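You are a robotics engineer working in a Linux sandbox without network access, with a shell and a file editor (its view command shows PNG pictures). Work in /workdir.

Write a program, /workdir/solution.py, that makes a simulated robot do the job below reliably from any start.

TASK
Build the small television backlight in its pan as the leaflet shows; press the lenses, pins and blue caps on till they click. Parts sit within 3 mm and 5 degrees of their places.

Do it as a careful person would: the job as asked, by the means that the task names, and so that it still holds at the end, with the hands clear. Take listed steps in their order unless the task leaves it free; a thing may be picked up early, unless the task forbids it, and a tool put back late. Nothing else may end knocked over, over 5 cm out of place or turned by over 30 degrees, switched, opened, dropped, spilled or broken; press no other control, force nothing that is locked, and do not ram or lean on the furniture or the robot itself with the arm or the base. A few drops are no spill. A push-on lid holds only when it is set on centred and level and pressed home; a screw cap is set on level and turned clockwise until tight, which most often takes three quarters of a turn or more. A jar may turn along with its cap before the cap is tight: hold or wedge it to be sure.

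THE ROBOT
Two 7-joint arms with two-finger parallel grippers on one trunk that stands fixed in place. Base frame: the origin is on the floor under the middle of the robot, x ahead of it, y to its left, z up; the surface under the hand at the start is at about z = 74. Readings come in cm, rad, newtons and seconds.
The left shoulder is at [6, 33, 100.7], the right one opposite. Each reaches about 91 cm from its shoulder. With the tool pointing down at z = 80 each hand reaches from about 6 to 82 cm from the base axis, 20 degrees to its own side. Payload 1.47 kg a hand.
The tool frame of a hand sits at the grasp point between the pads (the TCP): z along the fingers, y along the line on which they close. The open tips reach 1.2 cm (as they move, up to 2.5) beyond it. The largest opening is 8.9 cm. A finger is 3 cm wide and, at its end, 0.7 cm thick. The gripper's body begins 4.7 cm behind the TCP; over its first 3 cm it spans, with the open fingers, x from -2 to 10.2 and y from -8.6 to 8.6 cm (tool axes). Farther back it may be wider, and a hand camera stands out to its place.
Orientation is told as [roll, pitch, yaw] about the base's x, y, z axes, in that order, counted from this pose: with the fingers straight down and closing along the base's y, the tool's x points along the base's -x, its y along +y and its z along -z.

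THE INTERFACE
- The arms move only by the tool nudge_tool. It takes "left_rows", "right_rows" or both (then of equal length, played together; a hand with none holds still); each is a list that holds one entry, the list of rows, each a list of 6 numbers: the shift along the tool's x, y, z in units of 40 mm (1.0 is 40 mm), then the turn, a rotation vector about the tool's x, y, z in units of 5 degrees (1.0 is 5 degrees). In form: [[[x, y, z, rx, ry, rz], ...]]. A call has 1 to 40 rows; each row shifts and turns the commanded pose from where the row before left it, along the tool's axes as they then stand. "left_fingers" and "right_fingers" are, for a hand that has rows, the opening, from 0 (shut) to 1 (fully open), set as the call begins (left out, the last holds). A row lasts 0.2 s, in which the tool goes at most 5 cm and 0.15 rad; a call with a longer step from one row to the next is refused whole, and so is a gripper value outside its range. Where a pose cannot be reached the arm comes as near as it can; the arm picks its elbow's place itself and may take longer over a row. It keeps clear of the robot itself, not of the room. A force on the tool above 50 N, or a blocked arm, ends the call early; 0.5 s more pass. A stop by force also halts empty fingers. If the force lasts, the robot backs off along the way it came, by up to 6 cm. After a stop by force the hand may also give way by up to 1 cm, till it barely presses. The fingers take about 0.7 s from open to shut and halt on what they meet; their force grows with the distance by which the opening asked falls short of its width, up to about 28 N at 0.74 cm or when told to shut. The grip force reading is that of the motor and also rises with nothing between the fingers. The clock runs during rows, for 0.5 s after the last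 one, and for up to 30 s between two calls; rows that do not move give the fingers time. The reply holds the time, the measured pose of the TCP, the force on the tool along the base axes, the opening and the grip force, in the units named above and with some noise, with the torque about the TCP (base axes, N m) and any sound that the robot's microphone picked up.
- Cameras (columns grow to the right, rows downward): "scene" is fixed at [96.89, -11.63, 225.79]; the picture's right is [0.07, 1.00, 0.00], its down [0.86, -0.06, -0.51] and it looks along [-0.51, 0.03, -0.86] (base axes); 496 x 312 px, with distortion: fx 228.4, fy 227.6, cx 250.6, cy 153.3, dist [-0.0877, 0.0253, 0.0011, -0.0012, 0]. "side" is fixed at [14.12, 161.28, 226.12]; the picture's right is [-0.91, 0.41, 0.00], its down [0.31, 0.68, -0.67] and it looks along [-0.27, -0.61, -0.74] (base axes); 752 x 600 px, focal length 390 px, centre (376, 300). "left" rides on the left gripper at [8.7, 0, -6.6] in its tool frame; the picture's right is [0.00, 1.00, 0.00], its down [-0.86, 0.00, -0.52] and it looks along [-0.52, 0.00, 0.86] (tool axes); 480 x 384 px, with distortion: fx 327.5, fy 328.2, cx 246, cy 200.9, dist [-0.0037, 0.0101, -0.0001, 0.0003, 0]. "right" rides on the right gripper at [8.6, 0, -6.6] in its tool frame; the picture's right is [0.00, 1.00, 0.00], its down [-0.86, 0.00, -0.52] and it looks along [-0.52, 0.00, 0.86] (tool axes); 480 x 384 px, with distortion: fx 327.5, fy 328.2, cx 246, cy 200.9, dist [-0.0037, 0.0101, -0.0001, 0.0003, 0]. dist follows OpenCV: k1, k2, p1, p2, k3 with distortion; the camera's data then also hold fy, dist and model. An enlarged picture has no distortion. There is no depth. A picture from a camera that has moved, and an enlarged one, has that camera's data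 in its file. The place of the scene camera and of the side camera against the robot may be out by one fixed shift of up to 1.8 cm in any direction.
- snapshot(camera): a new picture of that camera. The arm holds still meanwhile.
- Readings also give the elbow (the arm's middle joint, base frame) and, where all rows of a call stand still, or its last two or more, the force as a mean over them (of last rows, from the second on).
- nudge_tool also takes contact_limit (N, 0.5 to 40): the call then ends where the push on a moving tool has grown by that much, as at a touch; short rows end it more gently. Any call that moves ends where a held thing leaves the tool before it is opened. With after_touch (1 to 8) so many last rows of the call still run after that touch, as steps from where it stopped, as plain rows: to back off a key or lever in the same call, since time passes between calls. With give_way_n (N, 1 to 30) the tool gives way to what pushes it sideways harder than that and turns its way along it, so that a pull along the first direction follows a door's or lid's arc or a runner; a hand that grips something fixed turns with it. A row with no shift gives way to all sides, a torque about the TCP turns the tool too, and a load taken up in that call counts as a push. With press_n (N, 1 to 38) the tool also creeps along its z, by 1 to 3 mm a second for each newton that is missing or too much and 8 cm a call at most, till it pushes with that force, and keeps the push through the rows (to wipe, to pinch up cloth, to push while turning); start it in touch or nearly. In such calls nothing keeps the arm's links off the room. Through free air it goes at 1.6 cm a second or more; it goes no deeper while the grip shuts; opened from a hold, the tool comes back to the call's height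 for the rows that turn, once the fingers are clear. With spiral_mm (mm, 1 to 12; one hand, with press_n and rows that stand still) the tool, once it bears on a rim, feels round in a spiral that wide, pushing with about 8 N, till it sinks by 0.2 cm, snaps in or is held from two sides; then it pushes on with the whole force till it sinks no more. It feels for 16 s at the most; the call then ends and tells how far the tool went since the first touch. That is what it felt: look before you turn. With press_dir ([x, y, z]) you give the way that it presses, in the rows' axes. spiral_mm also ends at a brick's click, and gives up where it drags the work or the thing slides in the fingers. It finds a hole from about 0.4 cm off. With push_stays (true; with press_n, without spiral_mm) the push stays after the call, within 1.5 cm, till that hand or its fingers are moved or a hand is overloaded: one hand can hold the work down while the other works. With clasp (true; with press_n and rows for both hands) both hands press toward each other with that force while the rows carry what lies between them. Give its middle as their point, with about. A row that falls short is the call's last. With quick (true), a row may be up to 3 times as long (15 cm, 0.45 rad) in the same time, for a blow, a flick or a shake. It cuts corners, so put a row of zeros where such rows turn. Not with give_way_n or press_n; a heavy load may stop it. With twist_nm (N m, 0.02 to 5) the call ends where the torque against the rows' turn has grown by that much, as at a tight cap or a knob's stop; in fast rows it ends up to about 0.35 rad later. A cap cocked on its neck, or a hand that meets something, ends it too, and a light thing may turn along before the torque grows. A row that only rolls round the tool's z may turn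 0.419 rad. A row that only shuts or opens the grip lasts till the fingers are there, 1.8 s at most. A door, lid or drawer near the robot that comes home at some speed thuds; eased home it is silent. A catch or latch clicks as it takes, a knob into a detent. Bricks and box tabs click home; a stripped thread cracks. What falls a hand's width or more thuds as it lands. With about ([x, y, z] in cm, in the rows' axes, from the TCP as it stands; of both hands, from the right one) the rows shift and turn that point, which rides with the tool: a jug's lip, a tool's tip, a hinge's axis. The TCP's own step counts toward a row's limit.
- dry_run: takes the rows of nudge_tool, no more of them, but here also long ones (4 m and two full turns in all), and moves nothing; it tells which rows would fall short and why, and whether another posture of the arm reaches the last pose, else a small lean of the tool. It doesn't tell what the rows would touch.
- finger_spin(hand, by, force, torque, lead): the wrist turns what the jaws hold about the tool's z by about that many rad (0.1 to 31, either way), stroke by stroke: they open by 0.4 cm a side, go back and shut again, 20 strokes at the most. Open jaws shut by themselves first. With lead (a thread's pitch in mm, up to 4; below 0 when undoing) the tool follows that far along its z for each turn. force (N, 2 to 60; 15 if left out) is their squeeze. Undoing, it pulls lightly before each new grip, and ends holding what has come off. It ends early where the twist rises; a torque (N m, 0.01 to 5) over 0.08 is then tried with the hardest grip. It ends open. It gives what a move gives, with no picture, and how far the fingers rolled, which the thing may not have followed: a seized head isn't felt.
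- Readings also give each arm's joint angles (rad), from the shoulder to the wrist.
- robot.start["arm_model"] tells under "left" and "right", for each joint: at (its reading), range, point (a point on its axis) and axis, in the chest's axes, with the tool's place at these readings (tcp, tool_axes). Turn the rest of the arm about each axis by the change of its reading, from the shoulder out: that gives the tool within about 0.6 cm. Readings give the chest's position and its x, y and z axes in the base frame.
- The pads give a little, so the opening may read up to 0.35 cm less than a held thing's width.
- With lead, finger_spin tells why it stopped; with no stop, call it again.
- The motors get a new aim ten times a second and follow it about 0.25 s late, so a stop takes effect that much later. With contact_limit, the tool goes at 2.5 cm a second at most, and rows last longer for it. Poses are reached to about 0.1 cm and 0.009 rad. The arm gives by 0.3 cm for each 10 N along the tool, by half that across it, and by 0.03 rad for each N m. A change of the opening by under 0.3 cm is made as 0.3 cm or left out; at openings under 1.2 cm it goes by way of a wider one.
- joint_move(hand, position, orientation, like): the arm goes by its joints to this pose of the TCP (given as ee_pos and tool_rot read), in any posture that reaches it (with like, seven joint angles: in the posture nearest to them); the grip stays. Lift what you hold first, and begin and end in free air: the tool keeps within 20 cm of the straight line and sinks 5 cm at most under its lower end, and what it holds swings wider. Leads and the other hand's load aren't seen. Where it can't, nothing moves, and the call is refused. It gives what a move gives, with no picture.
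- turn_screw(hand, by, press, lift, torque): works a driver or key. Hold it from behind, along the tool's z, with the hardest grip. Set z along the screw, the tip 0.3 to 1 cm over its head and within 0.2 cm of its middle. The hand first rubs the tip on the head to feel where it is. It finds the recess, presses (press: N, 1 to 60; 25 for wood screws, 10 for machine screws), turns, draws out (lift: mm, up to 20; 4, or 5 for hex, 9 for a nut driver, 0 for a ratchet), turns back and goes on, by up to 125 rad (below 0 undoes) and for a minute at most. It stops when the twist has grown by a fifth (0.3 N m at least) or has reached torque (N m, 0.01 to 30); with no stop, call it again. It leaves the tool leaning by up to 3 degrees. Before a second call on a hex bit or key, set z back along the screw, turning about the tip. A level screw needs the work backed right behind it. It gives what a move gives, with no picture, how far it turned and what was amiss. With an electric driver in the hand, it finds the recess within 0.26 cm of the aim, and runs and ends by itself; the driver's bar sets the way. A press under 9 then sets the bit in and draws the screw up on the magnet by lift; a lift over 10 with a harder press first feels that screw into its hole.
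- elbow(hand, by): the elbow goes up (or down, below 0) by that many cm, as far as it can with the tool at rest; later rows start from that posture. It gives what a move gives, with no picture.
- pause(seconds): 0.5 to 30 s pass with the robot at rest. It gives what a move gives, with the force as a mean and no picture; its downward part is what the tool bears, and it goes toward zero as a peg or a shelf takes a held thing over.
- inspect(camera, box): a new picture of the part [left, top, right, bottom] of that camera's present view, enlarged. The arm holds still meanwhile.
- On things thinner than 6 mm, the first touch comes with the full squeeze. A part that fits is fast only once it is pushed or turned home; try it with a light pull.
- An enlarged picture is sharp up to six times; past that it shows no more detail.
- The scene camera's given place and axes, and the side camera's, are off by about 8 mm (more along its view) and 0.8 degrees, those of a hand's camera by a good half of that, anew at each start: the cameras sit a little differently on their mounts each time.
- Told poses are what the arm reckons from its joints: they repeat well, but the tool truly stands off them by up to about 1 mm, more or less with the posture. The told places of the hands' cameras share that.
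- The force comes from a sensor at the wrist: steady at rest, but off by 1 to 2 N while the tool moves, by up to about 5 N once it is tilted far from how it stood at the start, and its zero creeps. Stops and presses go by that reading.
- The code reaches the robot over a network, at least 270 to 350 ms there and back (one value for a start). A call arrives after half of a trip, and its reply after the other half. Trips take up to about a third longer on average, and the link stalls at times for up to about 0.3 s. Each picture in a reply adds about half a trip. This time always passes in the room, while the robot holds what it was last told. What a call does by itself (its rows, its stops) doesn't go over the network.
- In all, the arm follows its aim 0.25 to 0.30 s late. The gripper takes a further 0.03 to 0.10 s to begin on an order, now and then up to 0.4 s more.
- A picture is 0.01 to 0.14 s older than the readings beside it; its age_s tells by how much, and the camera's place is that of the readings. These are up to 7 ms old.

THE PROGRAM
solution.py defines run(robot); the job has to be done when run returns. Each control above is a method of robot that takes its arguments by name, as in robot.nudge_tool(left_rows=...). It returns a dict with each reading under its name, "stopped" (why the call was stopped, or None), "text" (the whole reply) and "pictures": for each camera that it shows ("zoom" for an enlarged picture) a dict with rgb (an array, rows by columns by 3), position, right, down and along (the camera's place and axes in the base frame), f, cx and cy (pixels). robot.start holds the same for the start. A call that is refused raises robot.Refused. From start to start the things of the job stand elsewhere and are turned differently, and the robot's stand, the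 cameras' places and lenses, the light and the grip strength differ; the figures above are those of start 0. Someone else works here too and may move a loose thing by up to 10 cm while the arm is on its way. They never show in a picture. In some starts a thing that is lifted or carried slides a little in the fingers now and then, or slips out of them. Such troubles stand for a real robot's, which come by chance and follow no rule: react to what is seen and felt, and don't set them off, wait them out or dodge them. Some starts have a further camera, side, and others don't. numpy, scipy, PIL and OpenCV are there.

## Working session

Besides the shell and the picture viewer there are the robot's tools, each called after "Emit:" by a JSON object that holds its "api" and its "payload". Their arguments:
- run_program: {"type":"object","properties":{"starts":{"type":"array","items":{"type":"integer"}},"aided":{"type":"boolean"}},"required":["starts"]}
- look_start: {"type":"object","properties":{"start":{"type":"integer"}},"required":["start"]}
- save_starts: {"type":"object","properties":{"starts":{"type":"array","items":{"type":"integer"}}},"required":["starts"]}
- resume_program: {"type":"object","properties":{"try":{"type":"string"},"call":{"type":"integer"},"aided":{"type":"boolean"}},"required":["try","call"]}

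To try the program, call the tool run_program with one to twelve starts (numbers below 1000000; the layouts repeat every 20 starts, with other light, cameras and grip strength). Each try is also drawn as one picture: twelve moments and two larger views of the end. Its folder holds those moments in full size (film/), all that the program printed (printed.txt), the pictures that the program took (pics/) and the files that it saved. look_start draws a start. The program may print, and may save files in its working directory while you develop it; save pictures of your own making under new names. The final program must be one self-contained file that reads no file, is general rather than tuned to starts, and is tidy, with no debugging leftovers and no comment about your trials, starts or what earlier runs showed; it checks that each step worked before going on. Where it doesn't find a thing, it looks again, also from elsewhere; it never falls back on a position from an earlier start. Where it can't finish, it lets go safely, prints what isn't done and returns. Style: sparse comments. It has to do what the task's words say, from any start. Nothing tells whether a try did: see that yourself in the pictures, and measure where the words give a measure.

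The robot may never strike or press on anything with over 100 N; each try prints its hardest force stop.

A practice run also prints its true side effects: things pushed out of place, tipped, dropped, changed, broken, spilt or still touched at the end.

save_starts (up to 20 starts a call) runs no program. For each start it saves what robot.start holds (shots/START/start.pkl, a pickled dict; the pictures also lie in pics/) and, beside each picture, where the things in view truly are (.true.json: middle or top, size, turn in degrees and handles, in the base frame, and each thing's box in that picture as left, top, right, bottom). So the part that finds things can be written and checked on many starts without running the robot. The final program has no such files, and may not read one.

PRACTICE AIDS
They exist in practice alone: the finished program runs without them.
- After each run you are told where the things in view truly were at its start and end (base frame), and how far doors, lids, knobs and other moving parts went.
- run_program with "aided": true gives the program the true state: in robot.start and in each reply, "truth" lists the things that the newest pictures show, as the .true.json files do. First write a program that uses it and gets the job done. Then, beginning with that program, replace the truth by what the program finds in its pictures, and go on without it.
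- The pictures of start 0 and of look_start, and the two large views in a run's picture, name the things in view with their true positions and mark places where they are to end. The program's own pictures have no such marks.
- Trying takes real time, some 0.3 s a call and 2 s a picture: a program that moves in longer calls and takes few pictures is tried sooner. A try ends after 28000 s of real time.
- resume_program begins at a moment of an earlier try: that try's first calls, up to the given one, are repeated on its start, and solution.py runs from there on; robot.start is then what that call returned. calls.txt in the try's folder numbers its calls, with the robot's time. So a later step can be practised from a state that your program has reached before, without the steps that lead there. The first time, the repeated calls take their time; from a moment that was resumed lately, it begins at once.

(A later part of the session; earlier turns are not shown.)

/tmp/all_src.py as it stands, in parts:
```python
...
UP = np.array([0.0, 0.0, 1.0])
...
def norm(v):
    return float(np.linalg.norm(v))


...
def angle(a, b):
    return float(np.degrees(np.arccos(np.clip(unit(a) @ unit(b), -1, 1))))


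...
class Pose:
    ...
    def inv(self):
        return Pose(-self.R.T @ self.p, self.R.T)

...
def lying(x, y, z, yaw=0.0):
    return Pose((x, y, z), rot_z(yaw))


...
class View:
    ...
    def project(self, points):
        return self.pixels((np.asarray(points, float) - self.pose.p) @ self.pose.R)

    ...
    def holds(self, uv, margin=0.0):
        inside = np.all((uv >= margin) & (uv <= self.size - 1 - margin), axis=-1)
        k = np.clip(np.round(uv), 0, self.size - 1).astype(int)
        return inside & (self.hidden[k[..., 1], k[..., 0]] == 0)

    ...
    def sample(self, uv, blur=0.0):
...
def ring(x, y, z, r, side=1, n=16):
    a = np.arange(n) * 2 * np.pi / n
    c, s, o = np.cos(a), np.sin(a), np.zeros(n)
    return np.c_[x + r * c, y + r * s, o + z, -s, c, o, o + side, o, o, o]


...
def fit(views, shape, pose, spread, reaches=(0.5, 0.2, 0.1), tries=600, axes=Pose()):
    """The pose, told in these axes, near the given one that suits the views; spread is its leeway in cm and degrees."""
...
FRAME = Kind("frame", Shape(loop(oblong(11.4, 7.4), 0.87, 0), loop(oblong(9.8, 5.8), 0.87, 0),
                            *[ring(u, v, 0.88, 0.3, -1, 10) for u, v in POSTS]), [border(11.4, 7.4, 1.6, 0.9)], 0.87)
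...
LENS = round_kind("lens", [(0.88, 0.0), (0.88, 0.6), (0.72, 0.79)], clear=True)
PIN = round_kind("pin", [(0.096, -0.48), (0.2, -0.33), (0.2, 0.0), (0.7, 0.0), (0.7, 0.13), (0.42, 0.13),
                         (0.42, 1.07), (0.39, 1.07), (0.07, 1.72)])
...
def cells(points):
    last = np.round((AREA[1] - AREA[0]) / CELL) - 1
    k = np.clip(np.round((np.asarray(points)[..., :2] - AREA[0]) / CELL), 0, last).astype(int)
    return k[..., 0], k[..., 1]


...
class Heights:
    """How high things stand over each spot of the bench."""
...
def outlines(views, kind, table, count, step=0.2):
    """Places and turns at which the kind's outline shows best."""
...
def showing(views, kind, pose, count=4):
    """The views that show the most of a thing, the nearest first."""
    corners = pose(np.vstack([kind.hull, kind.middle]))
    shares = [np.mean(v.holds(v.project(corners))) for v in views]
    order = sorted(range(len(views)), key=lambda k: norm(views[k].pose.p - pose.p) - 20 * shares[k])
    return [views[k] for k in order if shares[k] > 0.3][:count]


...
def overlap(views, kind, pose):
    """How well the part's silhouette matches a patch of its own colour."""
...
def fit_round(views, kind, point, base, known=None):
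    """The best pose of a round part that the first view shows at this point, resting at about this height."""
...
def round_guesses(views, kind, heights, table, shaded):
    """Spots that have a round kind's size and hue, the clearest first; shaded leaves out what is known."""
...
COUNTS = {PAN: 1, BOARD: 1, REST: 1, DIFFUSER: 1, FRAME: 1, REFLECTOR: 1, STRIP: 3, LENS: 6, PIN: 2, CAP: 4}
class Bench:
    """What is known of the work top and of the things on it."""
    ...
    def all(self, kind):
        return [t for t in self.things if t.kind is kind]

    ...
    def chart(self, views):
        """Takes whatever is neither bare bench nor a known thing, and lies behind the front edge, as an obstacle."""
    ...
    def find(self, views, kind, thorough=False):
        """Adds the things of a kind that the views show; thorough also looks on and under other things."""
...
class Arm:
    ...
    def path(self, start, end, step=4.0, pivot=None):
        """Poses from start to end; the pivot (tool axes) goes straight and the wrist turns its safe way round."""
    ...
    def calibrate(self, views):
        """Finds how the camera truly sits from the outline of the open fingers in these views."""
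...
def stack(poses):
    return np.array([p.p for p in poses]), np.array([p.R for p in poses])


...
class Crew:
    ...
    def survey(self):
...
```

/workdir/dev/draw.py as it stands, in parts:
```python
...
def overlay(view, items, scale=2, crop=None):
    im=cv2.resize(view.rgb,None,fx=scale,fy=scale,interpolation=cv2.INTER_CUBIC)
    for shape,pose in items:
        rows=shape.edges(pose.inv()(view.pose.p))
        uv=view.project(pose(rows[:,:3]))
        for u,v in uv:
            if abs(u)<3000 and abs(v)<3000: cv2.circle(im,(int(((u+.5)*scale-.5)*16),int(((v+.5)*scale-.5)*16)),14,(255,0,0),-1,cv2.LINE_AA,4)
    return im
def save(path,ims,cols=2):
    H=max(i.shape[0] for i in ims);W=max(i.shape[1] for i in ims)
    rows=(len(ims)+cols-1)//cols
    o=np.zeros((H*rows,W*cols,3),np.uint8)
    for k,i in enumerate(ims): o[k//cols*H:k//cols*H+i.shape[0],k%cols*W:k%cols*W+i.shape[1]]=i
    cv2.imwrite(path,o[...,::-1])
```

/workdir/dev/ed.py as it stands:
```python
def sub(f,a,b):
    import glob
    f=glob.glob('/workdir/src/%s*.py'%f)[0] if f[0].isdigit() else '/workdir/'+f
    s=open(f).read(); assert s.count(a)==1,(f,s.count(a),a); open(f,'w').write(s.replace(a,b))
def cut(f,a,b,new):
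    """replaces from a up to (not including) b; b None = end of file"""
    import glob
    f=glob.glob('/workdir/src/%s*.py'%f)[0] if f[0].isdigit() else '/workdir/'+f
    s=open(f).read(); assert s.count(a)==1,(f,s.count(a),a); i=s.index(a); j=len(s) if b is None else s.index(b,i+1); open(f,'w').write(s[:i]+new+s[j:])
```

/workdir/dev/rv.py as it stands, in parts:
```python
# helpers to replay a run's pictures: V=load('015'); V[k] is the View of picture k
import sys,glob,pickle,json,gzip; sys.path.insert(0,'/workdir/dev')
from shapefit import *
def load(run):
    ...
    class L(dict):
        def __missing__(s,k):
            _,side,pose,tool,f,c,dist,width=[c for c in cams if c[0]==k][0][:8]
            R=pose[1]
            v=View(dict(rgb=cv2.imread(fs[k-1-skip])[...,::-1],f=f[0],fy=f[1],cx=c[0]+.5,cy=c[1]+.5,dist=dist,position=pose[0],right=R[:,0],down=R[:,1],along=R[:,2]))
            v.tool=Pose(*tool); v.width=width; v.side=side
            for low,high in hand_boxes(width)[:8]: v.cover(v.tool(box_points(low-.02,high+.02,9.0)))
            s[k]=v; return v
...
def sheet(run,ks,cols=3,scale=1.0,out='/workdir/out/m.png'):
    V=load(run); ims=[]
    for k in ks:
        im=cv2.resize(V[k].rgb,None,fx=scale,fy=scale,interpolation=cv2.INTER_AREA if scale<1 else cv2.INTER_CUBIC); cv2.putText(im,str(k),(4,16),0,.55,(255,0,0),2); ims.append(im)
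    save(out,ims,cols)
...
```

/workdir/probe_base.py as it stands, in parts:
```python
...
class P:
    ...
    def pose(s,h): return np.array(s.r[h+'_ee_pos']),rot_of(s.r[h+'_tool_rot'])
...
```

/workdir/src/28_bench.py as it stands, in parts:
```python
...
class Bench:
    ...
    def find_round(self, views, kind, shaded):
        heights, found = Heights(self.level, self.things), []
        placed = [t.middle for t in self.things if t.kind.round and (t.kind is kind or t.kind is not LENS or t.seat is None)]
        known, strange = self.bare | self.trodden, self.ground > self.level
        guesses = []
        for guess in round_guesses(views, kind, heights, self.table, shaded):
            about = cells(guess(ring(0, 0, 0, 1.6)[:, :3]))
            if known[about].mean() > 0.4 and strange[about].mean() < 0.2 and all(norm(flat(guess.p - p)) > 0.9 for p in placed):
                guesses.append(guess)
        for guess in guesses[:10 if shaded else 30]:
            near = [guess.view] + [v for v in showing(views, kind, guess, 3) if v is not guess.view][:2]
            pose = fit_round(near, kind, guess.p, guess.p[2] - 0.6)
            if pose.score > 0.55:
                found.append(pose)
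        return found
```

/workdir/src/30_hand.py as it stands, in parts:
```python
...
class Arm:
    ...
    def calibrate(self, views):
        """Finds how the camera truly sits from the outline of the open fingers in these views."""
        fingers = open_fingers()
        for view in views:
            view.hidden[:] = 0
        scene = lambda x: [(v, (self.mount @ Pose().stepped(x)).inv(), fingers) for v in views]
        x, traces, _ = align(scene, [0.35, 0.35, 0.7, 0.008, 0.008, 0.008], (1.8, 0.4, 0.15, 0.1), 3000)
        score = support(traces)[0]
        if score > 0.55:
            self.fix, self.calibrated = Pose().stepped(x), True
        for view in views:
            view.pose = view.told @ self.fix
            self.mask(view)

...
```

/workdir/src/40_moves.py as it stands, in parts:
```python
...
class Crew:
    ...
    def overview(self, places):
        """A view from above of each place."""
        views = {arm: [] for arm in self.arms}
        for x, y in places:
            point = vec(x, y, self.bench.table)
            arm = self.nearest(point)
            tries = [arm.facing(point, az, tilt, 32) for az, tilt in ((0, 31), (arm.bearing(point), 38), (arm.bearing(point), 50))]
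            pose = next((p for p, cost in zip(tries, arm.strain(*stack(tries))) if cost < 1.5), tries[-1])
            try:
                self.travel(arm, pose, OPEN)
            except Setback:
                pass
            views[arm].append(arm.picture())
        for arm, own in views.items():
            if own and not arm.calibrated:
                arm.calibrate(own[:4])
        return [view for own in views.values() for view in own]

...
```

View /workdir/out/m.png

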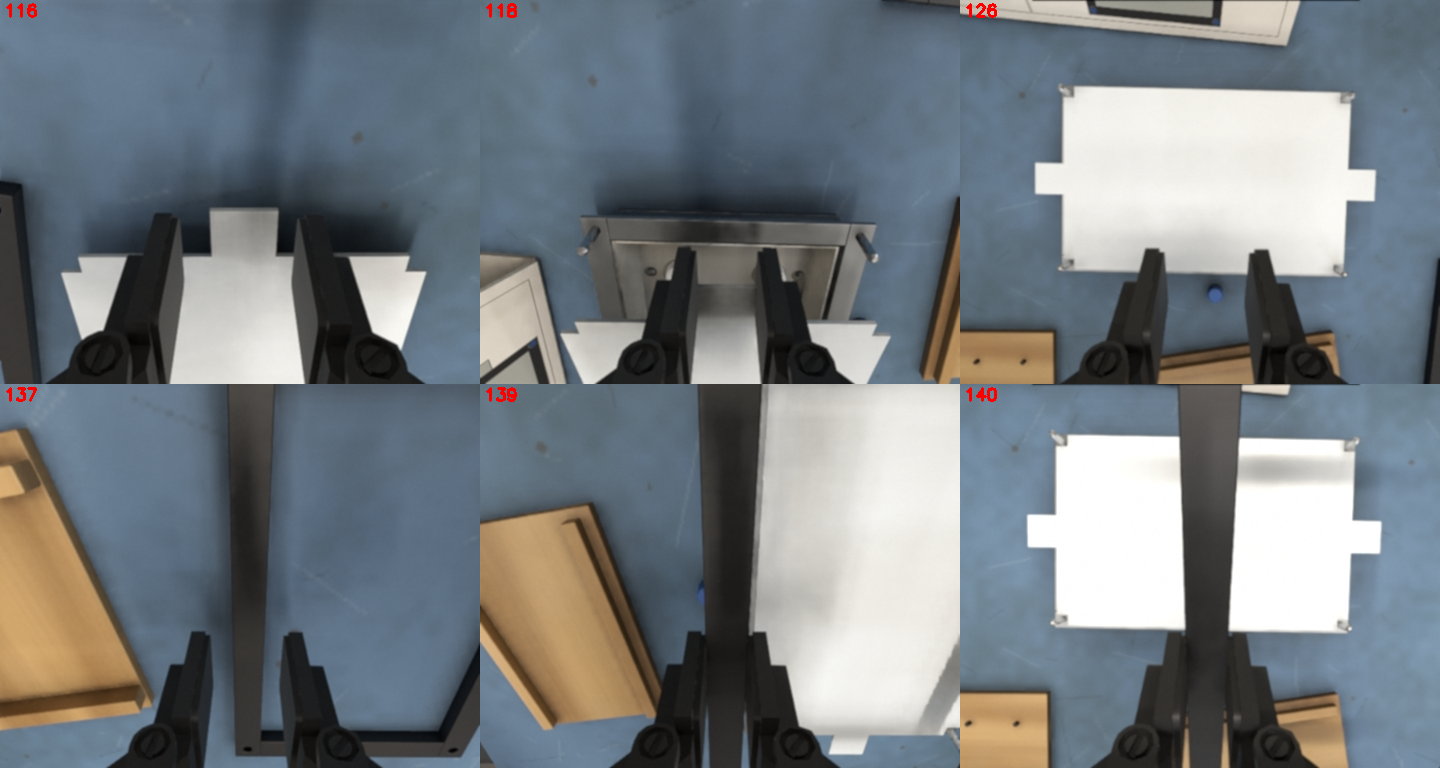

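```bash
cd /workdir; cat dev/shapefit.py | head -12; cat dev/draw.py; cat > /tmp/t1.py <<'E'
import sys; sys.path.insert(0,'/workdir/dev')
from rv import *
import time
V=load('019_start41'); views=[V[k] for k in range(1,11)]
B=Bench(74.0)
for k in COUNTS:
    t0=time.time()
    if k is LENS: B.chart(views)
    B.find(views,k); print(k.name,round(time.time()-t0,1),[(t.pose.p.round(1),round(t.pose.yaw),round(t.pose.score,2)) for t in B.all(k)])
for g in outlines(views,FRAME,74.0,8):
    near=showing(views,FRAME,g); f=fit(near,FRAME.shape,g,(0.5,0.5,0.1,0.4,0.4,2.5),(0.9,0.35,0.15)); print(g.p,g.yaw,len(near),f.p,f.score,f.seen)
sheet('019_start41',range(1,11),4,0.75)
E
python3 /tmp/t1.py; grep -A22 '== 1$' alltruth.txt | cut -c1-150
```

```text
import sys; sys.path.insert(0,'/workdir/dev')
from data import *; from draw import *
globals().update(src())
np.set_printoptions(precision=3,suppress=True,linewidth=190)
def shapefit(groups, make, p0, sp, reaches=(0.3,0.15,0.08,0.08), verbose=True):
    """groups: list of dict(views, pose, pspread, fspread); make(p)->rows (same count for all p). Joint Gauss-Newton."""
    p=np.array(p0,float); sp=np.array(sp,float); n=len(p)
    for g in groups: g.setdefault('x',np.zeros(12))
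    for reach in reaches:
        H=np.diag(1/np.maximum(sp,1e-6)**2); b=-H@(p-p0); back=[]
        rows=make(p); dP=[(make(p+1e-4*np.eye(n)[j])[:,:3]-rows[:,:3])/1e-4 for j in range(n)]
        for g in groups:
import numpy as np, cv2
def overlay(view, items, scale=2, crop=None):
    im=cv2.resize(view.rgb,None,fx=scale,fy=scale,interpolation=cv2.INTER_CUBIC)
    for shape,pose in items:
        rows=shape.edges(pose.inv()(view.pose.p))
        uv=view.project(pose(rows[:,:3]))
        for u,v in uv:
            if abs(u)<3000 and abs(v)<3000: cv2.circle(im,(int(((u+.5)*scale-.5)*16),int(((v+.5)*scale-.5)*16)),14,(255,0,0),-1,cv2.LINE_AA,4)
    return im
def save(path,ims,cols=2):
    H=max(i.shape[0] for i in ims);W=max(i.shape[1] for i in ims)
    rows=(len(ims)+cols-1)//cols
    o=np.zeros((H*rows,W*cols,3),np.uint8)
    for k,i in enumerate(ims): o[k//cols*H:k//cols*H+i.shape[0],k%cols*W:k%cols*W+i.shape[1]]=i
    cv2.imwrite(path,o[...,::-1])
pan 1.2 []
peg board 1.1 [(array([51.1,  9.5, 74. ]), -90, np.float64(0.71))]
strip rest 0.9 []
diffuser 1.1 [(array([ 72.7, -48.7,  75.3]), 96, np.float64(0.65))]
frame 0.9 []
reflector 0.9 [(array([69. , 13.2, 74. ]), -1, np.float64(0.85))]
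strip 2.6 [(array([61. ,  9.1, 75.3]), -120, np.float64(0.79)), (array([72.3, 15. , 75. ]), -126, np.float64(0.76)), (array([60.4,  7.9, 75.7]), -120, np.float64(0.68))]
lens 0.4 [(array([48.7, 11.5, 75.4]), 0, np.float64(0.8)), (array([53.6, 11.5, 75.3]), 0, np.float64(0.79)), (array([53.6, 15.5, 75.3]), 0, np.float64(0.72)), (array([48.7, 15.5, 75.4]), 0, np.float64(0.71)), (array([53.6, 19.5, 75.4]), 0, np.float64(0.68)), (array([48.7, 19.5, 75.4]), 0, np.float64(0.67))]
pin 4.7 [(array([59.6, 22. , 74.8]), 60, np.float64(0.7))]
cap 1.6 [(array([43.5, 22.6, 74.2]), 0, np.float64(0.7)), (array([44.1, -6.6, 73.8]), 0, np.float64(0.65)), (array([42.7, 10.3, 74.1]), 0, np.float64(0.56))]
[ 69.2 -16.   74. ] 90.0 4 [ 69.107 -16.018  73.825] 0.365227401871276 0.8453815261044176
[ 69.2 -14.4  74. ] 90.0 4 [ 69.144 -14.385  73.822] 0.3109690354286813 0.893574297188755
[ 54.  -47.8  74. ] 87.0 2 [ 54.172 -47.781  73.757] 0.38206941929692684 1.0
[ 69.2 -11.8  74. ] 90.0 4 [ 69.204 -11.849  73.832] 0.27564241826581243 0.9879518072289156
[67.6 12.8 74. ] 0.0 3 [67.474 13.141 74.402] 0.3157418533805153 0.5742971887550201
[ 82.2 -16.2  74. ] 90.0 3 [ 82.288 -16.03   74.134] 0.2707118004639189 1.0
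[73.4 12.8 74. ] 177.0 3 [73.867 13.02  74.398] 0.24861650259157295 0.8514056224899599
[ 64.6 -21.4  74. ] 3.0000000000000004 4 [ 64.936 -21.216  73.811] 0.20789571731020923 0.6104417670682731
== 1
   small backlight pan [69.3, -16.1, 76.3] 90.0 0 [74.0, 78.7]
   short light strip [72.3, 14.9, 75.2] -35.0 11 [74.1, 76.2]
   short light strip [61.0, 9.1, 75.5] 152.0 15 [74.1, 76.9]
   short light strip [49.5, -19.4, 75.8] -33.0 0 [75.6, 75.9]
   small white reflector [69.0, 13.1, 74.9] 179.0 0 [74.0, 75.7]
   small diffuser [73.1, -48.8, 76.1] -84.0 0 [76.0, 76.2]
   black panel frame [54.7, -47.7, 74.4] -94.0 0 [74.0, 74.9]
   support pin [59.9, -1.0, 74.5] -132.0 106 [73.4, 75.7]
   support pin [59.3, 21.5, 74.5] 159.0 106 [73.3, 75.8]
   blue push cap [44.1, -6.6, 74.6] 28.0 0 [74.0, 75.2]
   lenses [[48.6, 19.5, 75.8], [48.6, 15.5, 75.8], [48.6, 11.5, 75.8], [53.6, 19.5, 75.8], [53.6, 15.5, 75.8], [53.6, 11.5, 75.8]]
== 2
   small backlight pan [70.1, -6.0, 76.3] -90.0 0 [74.0, 78.7]
   short light strip [54.2, -15.1, 75.0] 32.0 0 [74.8, 75.1]
   short light strip [80.0, -9.1, 74.2] -176.0 0 [74.0, 74.3]
   short light strip [53.3, -35.3, 74.8] 91.0 7 [74.0, 75.5]
   small white reflector [76.6, 32.4, 74.9] 87.0 0 [74.0, 75.7]
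   small diffuser [77.9, -37.3, 76.1] -83.0 0 [76.0, 76.2]
   black panel frame [56.5, -36.4, 74.4] -93.0 0 [74.0, 74.9]
   support pin [47.0, 1.2, 74.5] 104.0 106 [73.3, 75.8]
   blue push cap [78.4, 10.2, 74.6] -131.0 0 [74.0, 75.2]
   blue push cap [48.6, 18.2, 74.6] 135.0 0 [74.0, 75.2]
```

View /workdir/out/m.png

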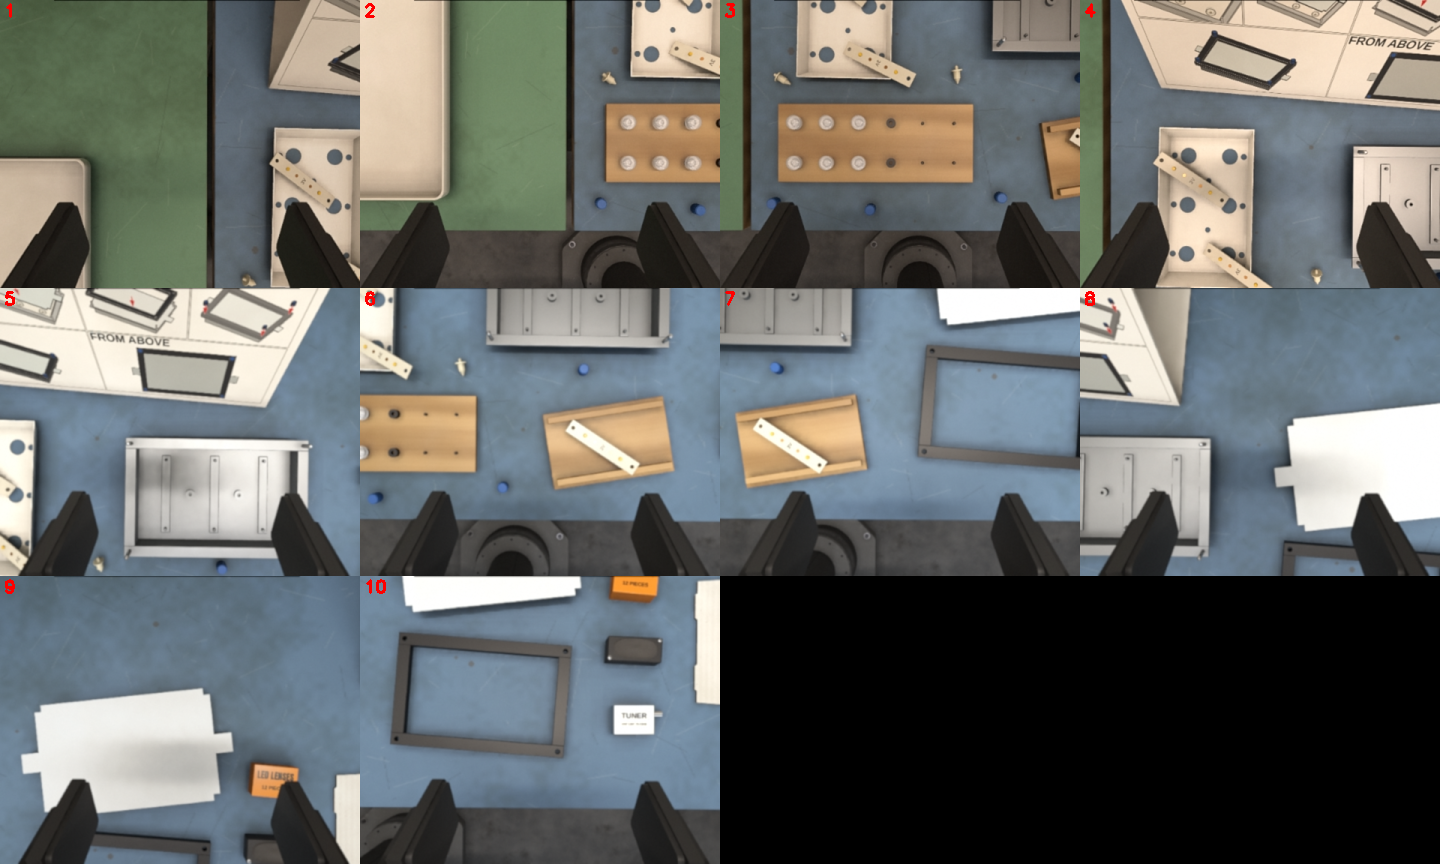

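```bash
cd /workdir; python3 - <<'E'
import sys; sys.path.insert(0,'dev')
from ed import *
sub('dev/rv.py',"            R=pose[1]\n","            last=[c for c in cams if c[1]==side][-1]; P=Pose(*tool)@Pose(*last[3]).inv()@Pose(*last[2]); pose=(P.p,P.R); R=pose[1]\n")
E
cat > /tmp/t1.py <<'E'
import sys; sys.path.insert(0,'/workdir/dev')
from rv import *
import time
V=load('019_start41'); views=[V[k] for k in range(1,11)]
B=Bench(74.0)
for k in COUNTS:
    t0=time.time()
    if k is LENS: B.chart(views)
    B.find(views,k); print(k.name,round(time.time()-t0,1),[(t.pose.p.round(1).tolist(),round(t.pose.yaw),round(float(t.pose.score),2)) for t in B.all(k)])
for g in outlines(views,FRAME,74.0,8)[:4]:
    near=showing(views,FRAME,g); f=fit(near,FRAME.shape,g,(0.5,0.5,0.1,0.4,0.4,2.5),(0.9,0.35,0.15)); print(g.p,g.yaw,len(near),f.p,f.score,f.seen)
T=lying(54.7,-47.7,74,-94)
f=fit([V[7],V[10]],FRAME.shape,T,(0.5,0.5,0.1,0.4,0.4,2.5),(0.35,0.15)); print(f.p,f.score)
save('out/m.png',[overlay(V[k],[(FRAME.shape,f)],2) for k in (7,10)],2)
E
python3 /tmp/t1.py
```

```text
pan 1.3 [([69.4, -16.0, 74.0], 90, 0.66)]
peg board 1.1 [([51.2, 9.4, 74.1], -90, 0.88)]
strip rest 0.8 [([50.2, -20.4, 74.1], 99, 0.81)]
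diffuser 0.9 [([73.3, -48.7, 76.0], 96, 0.95)]
frame 0.9 [([54.8, -47.7, 74.1], 86, 0.67)]
reflector 0.9 [([69.1, 13.0, 74.0], -1, 0.86)]
strip 2.5 [([49.6, -19.4, 75.6], 57, 0.85), ([61.1, 8.9, 75.3], -120, 0.8), ([72.4, 14.8, 75.0], -126, 0.74)]
lens 0.4 [([53.7, 11.3, 75.4], 0, 0.73), ([53.7, 15.3, 75.3], 0, 0.72), ([48.7, 15.3, 75.4], 0, 0.72), ([48.7, 11.3, 75.4], 0, 0.71), ([53.7, 19.3, 75.4], 0, 0.68), ([48.7, 19.4, 75.3], 0, 0.67)]
pin 1.2 [([59.7, 21.9, 74.8], 60, 0.7)]
cap 1.1 [([42.8, 10.1, 74.2], 0, 0.71), ([59.9, -17.0, 73.9], 0, 0.7), ([43.6, 22.3, 74.0], 0, 0.67), ([44.2, -6.7, 74.2], 0, 0.67)]
[ 69.4 -15.8  74. ] 90.0 4 [ 69.329 -15.498  73.869] 0.4915960573582185 0.8453815261044176
[ 54.8 -47.6  74. ] 87.0 2 [ 54.825 -47.672  74.091] 0.673119723233273 1.0
[ 69.6 -14.   74. ] 90.0 4 [ 69.321 -14.076  73.694] 0.3721802065406593 0.8855421686746988
[ 69.6 -12.   74. ] 90.0 4 [ 69.356 -11.818  73.824] 0.32919765483173896 0.9558232931726908
[ 54.826 -47.672  74.091] 0.6731630153690328
```

View /workdir/out/m.png

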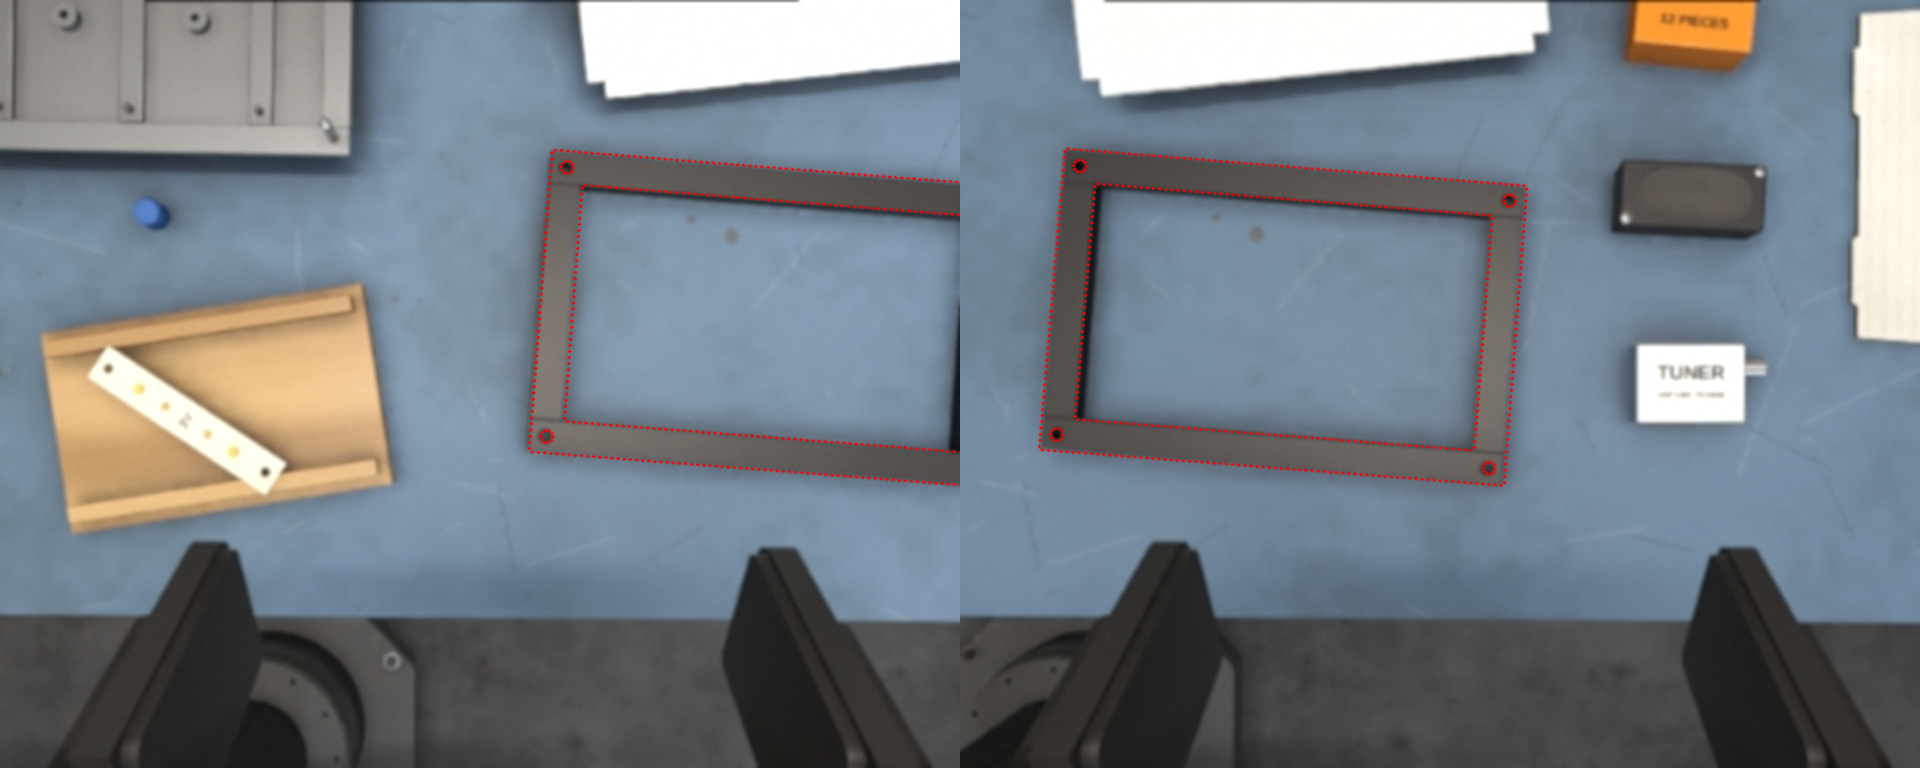

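```bash
cd /workdir; grep -m1 "('strip'" runs/019_start41/printed.txt; cat > /tmp/t1.py <<'E'
import sys; sys.path.insert(0,'/workdir/dev')
from rv import *
import time,gzip
s=pickle.load(gzip.open('runs/019_start41/state_59.pkl'))
print([(n,p[0].round(1).tolist()) for n,p,*_ in s['things'] if n not in('lens','strip','cap')])
V=load('019_start41'); views=[V[k] for k in range(1,11)]
B=Bench(74.0)
for k in list(COUNTS)[:8]:
    if k is LENS: B.chart(views)
    B.find(views,k)
H=Heights(B.level,B.things)
known, strange = B.bare | B.trodden, B.ground > B.level
for g in round_guesses(views,PIN,H,74.0,True)[:12]:
    about = cells(g(ring(0, 0, 0, 1.6)[:, :3]))
    print(g.p,round(g.score,2),known[about].mean(),strange[about].mean())
    if norm(g.p[:2]-(59.9,-1))<1.5:
        near = [g.view] + [v for v in showing(views, PIN, g, 3) if v is not g.view][:2]
        pose = fit_round(near, PIN, g.p, g.p[2] - 0.6); print('   ',pose.p,pose.score,angle(pose.axis,UP),overlap(near,PIN,pose),[views.index(v)+1 for v in near],[overlap([v],PIN,pose) for v in near])
E
python3 /tmp/t1.py
```

```text
[('strip', [49.6, -19.4, 75.6]), ('strip', [61.1, 8.9, 75.3]), ('strip', [72.4, 14.8, 75.0]), ('pin', [59.7, 21.9, 74.8]), ('cap', [42.8, 10.1, 74.2]), ('cap', [59.9, -17.0, 73.9]), ('cap', [43.6, 22.3, 74.0]), ('cap', [44.2, -6.7, 74.2])] {'frame': 1, 'pin': 1}
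[('pan', [69.4, -16.0, 74.0]), ('peg board', [51.2, 9.4, 74.1]), ('strip rest', [50.2, -20.4, 74.1]), ('diffuser', [72.8, -48.8, 74.9]), ('reflector', [69.1, 13.0, 74.0]), ('pin', [59.7, 21.9, 74.8])]
[59.127 42.896 74.6  ] 0.52 0.3125 0.0
[86.184  7.091 74.6  ] 0.42 0.0 0.8125
[59.414 21.303 74.6  ] 0.42 1.0 0.0
[69.151 42.753 74.6  ] 0.4 0.375 0.0
[60.049 -0.813 74.6  ] 0.4 1.0 0.0
    [59.307 -1.135 74.891] 0.5473899118445552 72.42585879835721 0.6082720349847252 [6, 3, 4] [0.7077625570776256, 0.6905829596412556, 0.4264705882352941]
[83.828  7.102 74.6  ] 0.39 0.4375 0.3125
[83.768  8.415 74.6  ] 0.37 0.4375 0.4375
[87.419  8.131 74.6  ] 0.35 0.0 1.0
[ 81.491 -22.196  74.6  ] 0.31 0.625 0.375
[84.584 18.304 74.6  ] 0.25 0.625 0.375
[ 70.862 -70.046  74.6  ] 0.24 0.5 0.5
[34.088 23.381 74.6  ] 0.24 0.0 0.0
```

```bash
cd /workdir; python3 - <<'E'
import sys; sys.path.insert(0,'dev')
from ed import *
sub('30',"fingers) for v in views]","fingers) for v in views[:4]]")
sub('40',"arm.calibrate(own[:4])","arm.calibrate(own)")
sub('28',"if pose.score > 0.55:","if pose.score > 0.5:")
E
ls /tmp/bench*.pkl | wc -l; cd dev; (python3 t_plan.py 20 21 22 23 24 25 26 27 28 29 > /tmp/p1.txt 2>&1 &  python3 t_plan.py 30 31 32 33 34 35 36 37 38 39 > /tmp/p2.txt 2>&1; wait); cat /tmp/p1.txt /tmp/p2.txt | cut -c1-220
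```

```text
20
== 20
    strip  [r 16.3 fit @47,-43 lean25 az-93 t-16 r26] [r 7.3 fit @75,9 lean3 az-25 t35 r4]
    pin  [r 18.1 shift @77,-1 lean105 az6 t25 r0] [r 17.8 shift @69,-2 lean109 az49 t25 r0]   7.1
== 21
    pin  [l 12.6 turn @60,-1 lean108 az-172 t-0 r0]   7.0
== 22
    strip  [r 5.5 fit @54,-15 lean2 az122 t15 r-2] [NONE @80,-9 lean1 h176]
    pin  [r 18.0 shift @48,1 lean113 az-10 t25 r0]
    cap  [l 19.1 shift @72,14 lean87 az-109 t7 r0] [NONE @86,15 lean3 h-172]   5.8
== 23
    strip  [r 29.0 fit! @60,-29 lean0 az-11 t15 r-0]
    pin  [r 18.1 shift @49,14 lean88 az-3 t25 r0]   6.4
== 24
    strip  [NONE @53,-24 lean3 h109]
    pin  [l 21.7 shift @84,-1 lean106 az-39 t45 r0] [r 18.1 shift @48,6 lean109 az47 t15 r0]
    diffuser  [r 5.1 fit @81,-37 lean0 az91 t0 r-10]   6.8
== 25
    strip  [NONE @47,-32 lean0 h99]
    pin  [l 19.2 shift @50,2 lean106 az-132 t15 r0]   6.4
== 26
    pin  [l 18.2 shift @67,-12 lean108 az-78 t25 r-0] [r 14.1 turn @65,-11 lean105 az-113 t-0 r0]   7.2
== 27
    pin  [l 13.3 turn @71,2 lean107 az-168 t-0 r0]
    cap  [l 11.2 turn @50,-8 lean179 az-168 t-0 r0] [l 9.7 turn @62,-4 lean89 az-4 t-0 r0]   6.2
== 28
    strip  [l 19.7 fit! @63,-17 lean27 az-92 t-13 r28]
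    pin  [l 12.4 turn @71,12 lean106 az-99 t-0 r0] [l 15.6 turn @76,18 lean107 az132 t-0 r0]
    diffuser  [r 7.6 fit @84,-53 lean0 az96 t0 r-20]
    cap  [r 9.5 turn @53,-9 lean177 az24 t-0 r0] [NONE @85,-16 lean1 h-87]   6.3
== 29
    strip  [NONE @57,-41 lean5 h-70]
    pin  [l 21.2 shift @66,0 lean106 az-53 t7 r0]   2.6
== 30
    reflector  [r 5.5 fit @78,24 lean1 az-40 t1 r26]
    pin  [l 17.9 shift @76,5 lean107 az0 t25 r0] [l 18.1 shift @50,13 lean106 az-16 t15 r-0]   6.3
== 31
    pin  [r 18.4 shift @81,-5 lean108 az15 t35 r0]   6.8
== 32
    strip  [r 8.1 fit @56,-26 lean0 az2 t15 r0]
    reflector  [l 7.5 fit @86,22 lean0 az94 t13 r-27]
    cap  [NONE @73,3 lean4 h128]   6.3
== 33
    pin  [l 17.7 shift @72,22 lean113 az-1 t25 r0]
    diffuser  [r 5.4 fit @80,-45 lean0 az86 t15 r-10]
    cap  [NONE @87,-7 lean2 h160]   5.2
== 34
    strip  [r 10.6 fit @51,-52 lean3 az116 t-16 r2]   4.7
== 35
    pin  [r 17.9 shift @69,10 lean107 az36 t25 r0]   5.4
== 36
    strip  [NONE @64,7 lean0 h156]   6.9
== 37   6.4
== 38
    reflector  [r 6.7 fit @75,9 lean1 az95 t13 r-27]
    pin  [l 18.4 shift @48,31 lean107 az0 t35 r0]   5.6
== 39
    strip  [r 5.1 fit @45,-56 lean2 az-82 t25 r-2]
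    pin  [r 11.7 turn @41,-12 lean108 az159 t-0 r0]   5.3
```

```bash
cd /workdir; cat dev/mosaic.py | head -20; cat > /tmp/t2.py <<'E'
import sys; sys.path.insert(0,'/workdir/dev')
from shapefit import *
g=globals()
cases=[(22,80,-9),(22,86,15),(23,60,-29),(24,53,-24),(25,47,-32),(28,85,-16),(28,63,-17),(29,57,-41),(32,73,3),(33,87,-7),(36,64,7),(37,50,-35)]
ims=[]
for s,x,y in cases:
    V,T=survey(s,g)
    X,Y=np.meshgrid(x+np.linspace(11,-11,352),y+np.linspace(11,-11,352),indexing='ij')
    P=np.stack([X,Y,X*0+74.3],-1); im=np.zeros((352,352,3),np.uint8); done=np.zeros((352,352),bool)
    for v in sorted(V,key=lambda v:norm(v.pose.p[:2]-(x,y))):
        uv=v.project(P); ok=v.holds(uv,1)&~done; im[ok]=v.sample(uv)[ok]; done|=ok
    cv2.putText(im,f'L{s-20} {x},{y}',(4,16),0,.55,(255,0,0),2); ims.append(im)
save('out/m.png',ims,4)
E
python3 /tmp/t2.py
```

```text
import sys; sys.path.insert(0,'/workdir/dev')
from data import *
globals().update(src())
def mosaic(s,res=0.115,z=74.3):
    L=load(s)
    xs=np.arange(92,38,-res); ys=np.arange(44,-68,-res)
    X,Y=np.meshgrid(xs,ys,indexing='ij'); P=np.stack([X,Y,np.full_like(X,z)],-1)
    out=np.zeros(X.shape+(3,),np.uint8); best=np.full(X.shape,1e9)
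    for e in L['log']:
        if e['tag']!='survey': continue
        v=View(e['pic']); uv=v.project(P)
        ok=v.holds(uv,1)&((uv[...,1]<258)|(np.abs(uv[...,0]-246)<85))&(((P-v.pose.p)@v.pose.axis)>1)
        d=np.hypot(X-v.pose.p[0],Y-v.pose.p[1]); d[~ok]=1e10
        im=cv2.remap(v.rgb,uv[...,0].astype(np.float32),uv[...,1].astype(np.float32),cv2.INTER_CUBIC)
        m=d<best; out[m]=im[m]; best[m]=d[m]
    return out
if __name__=='__main__':
    for s in range(20,40):
        Image.fromarray(mosaic(s)).save(f'out/mos{s}.png')
```

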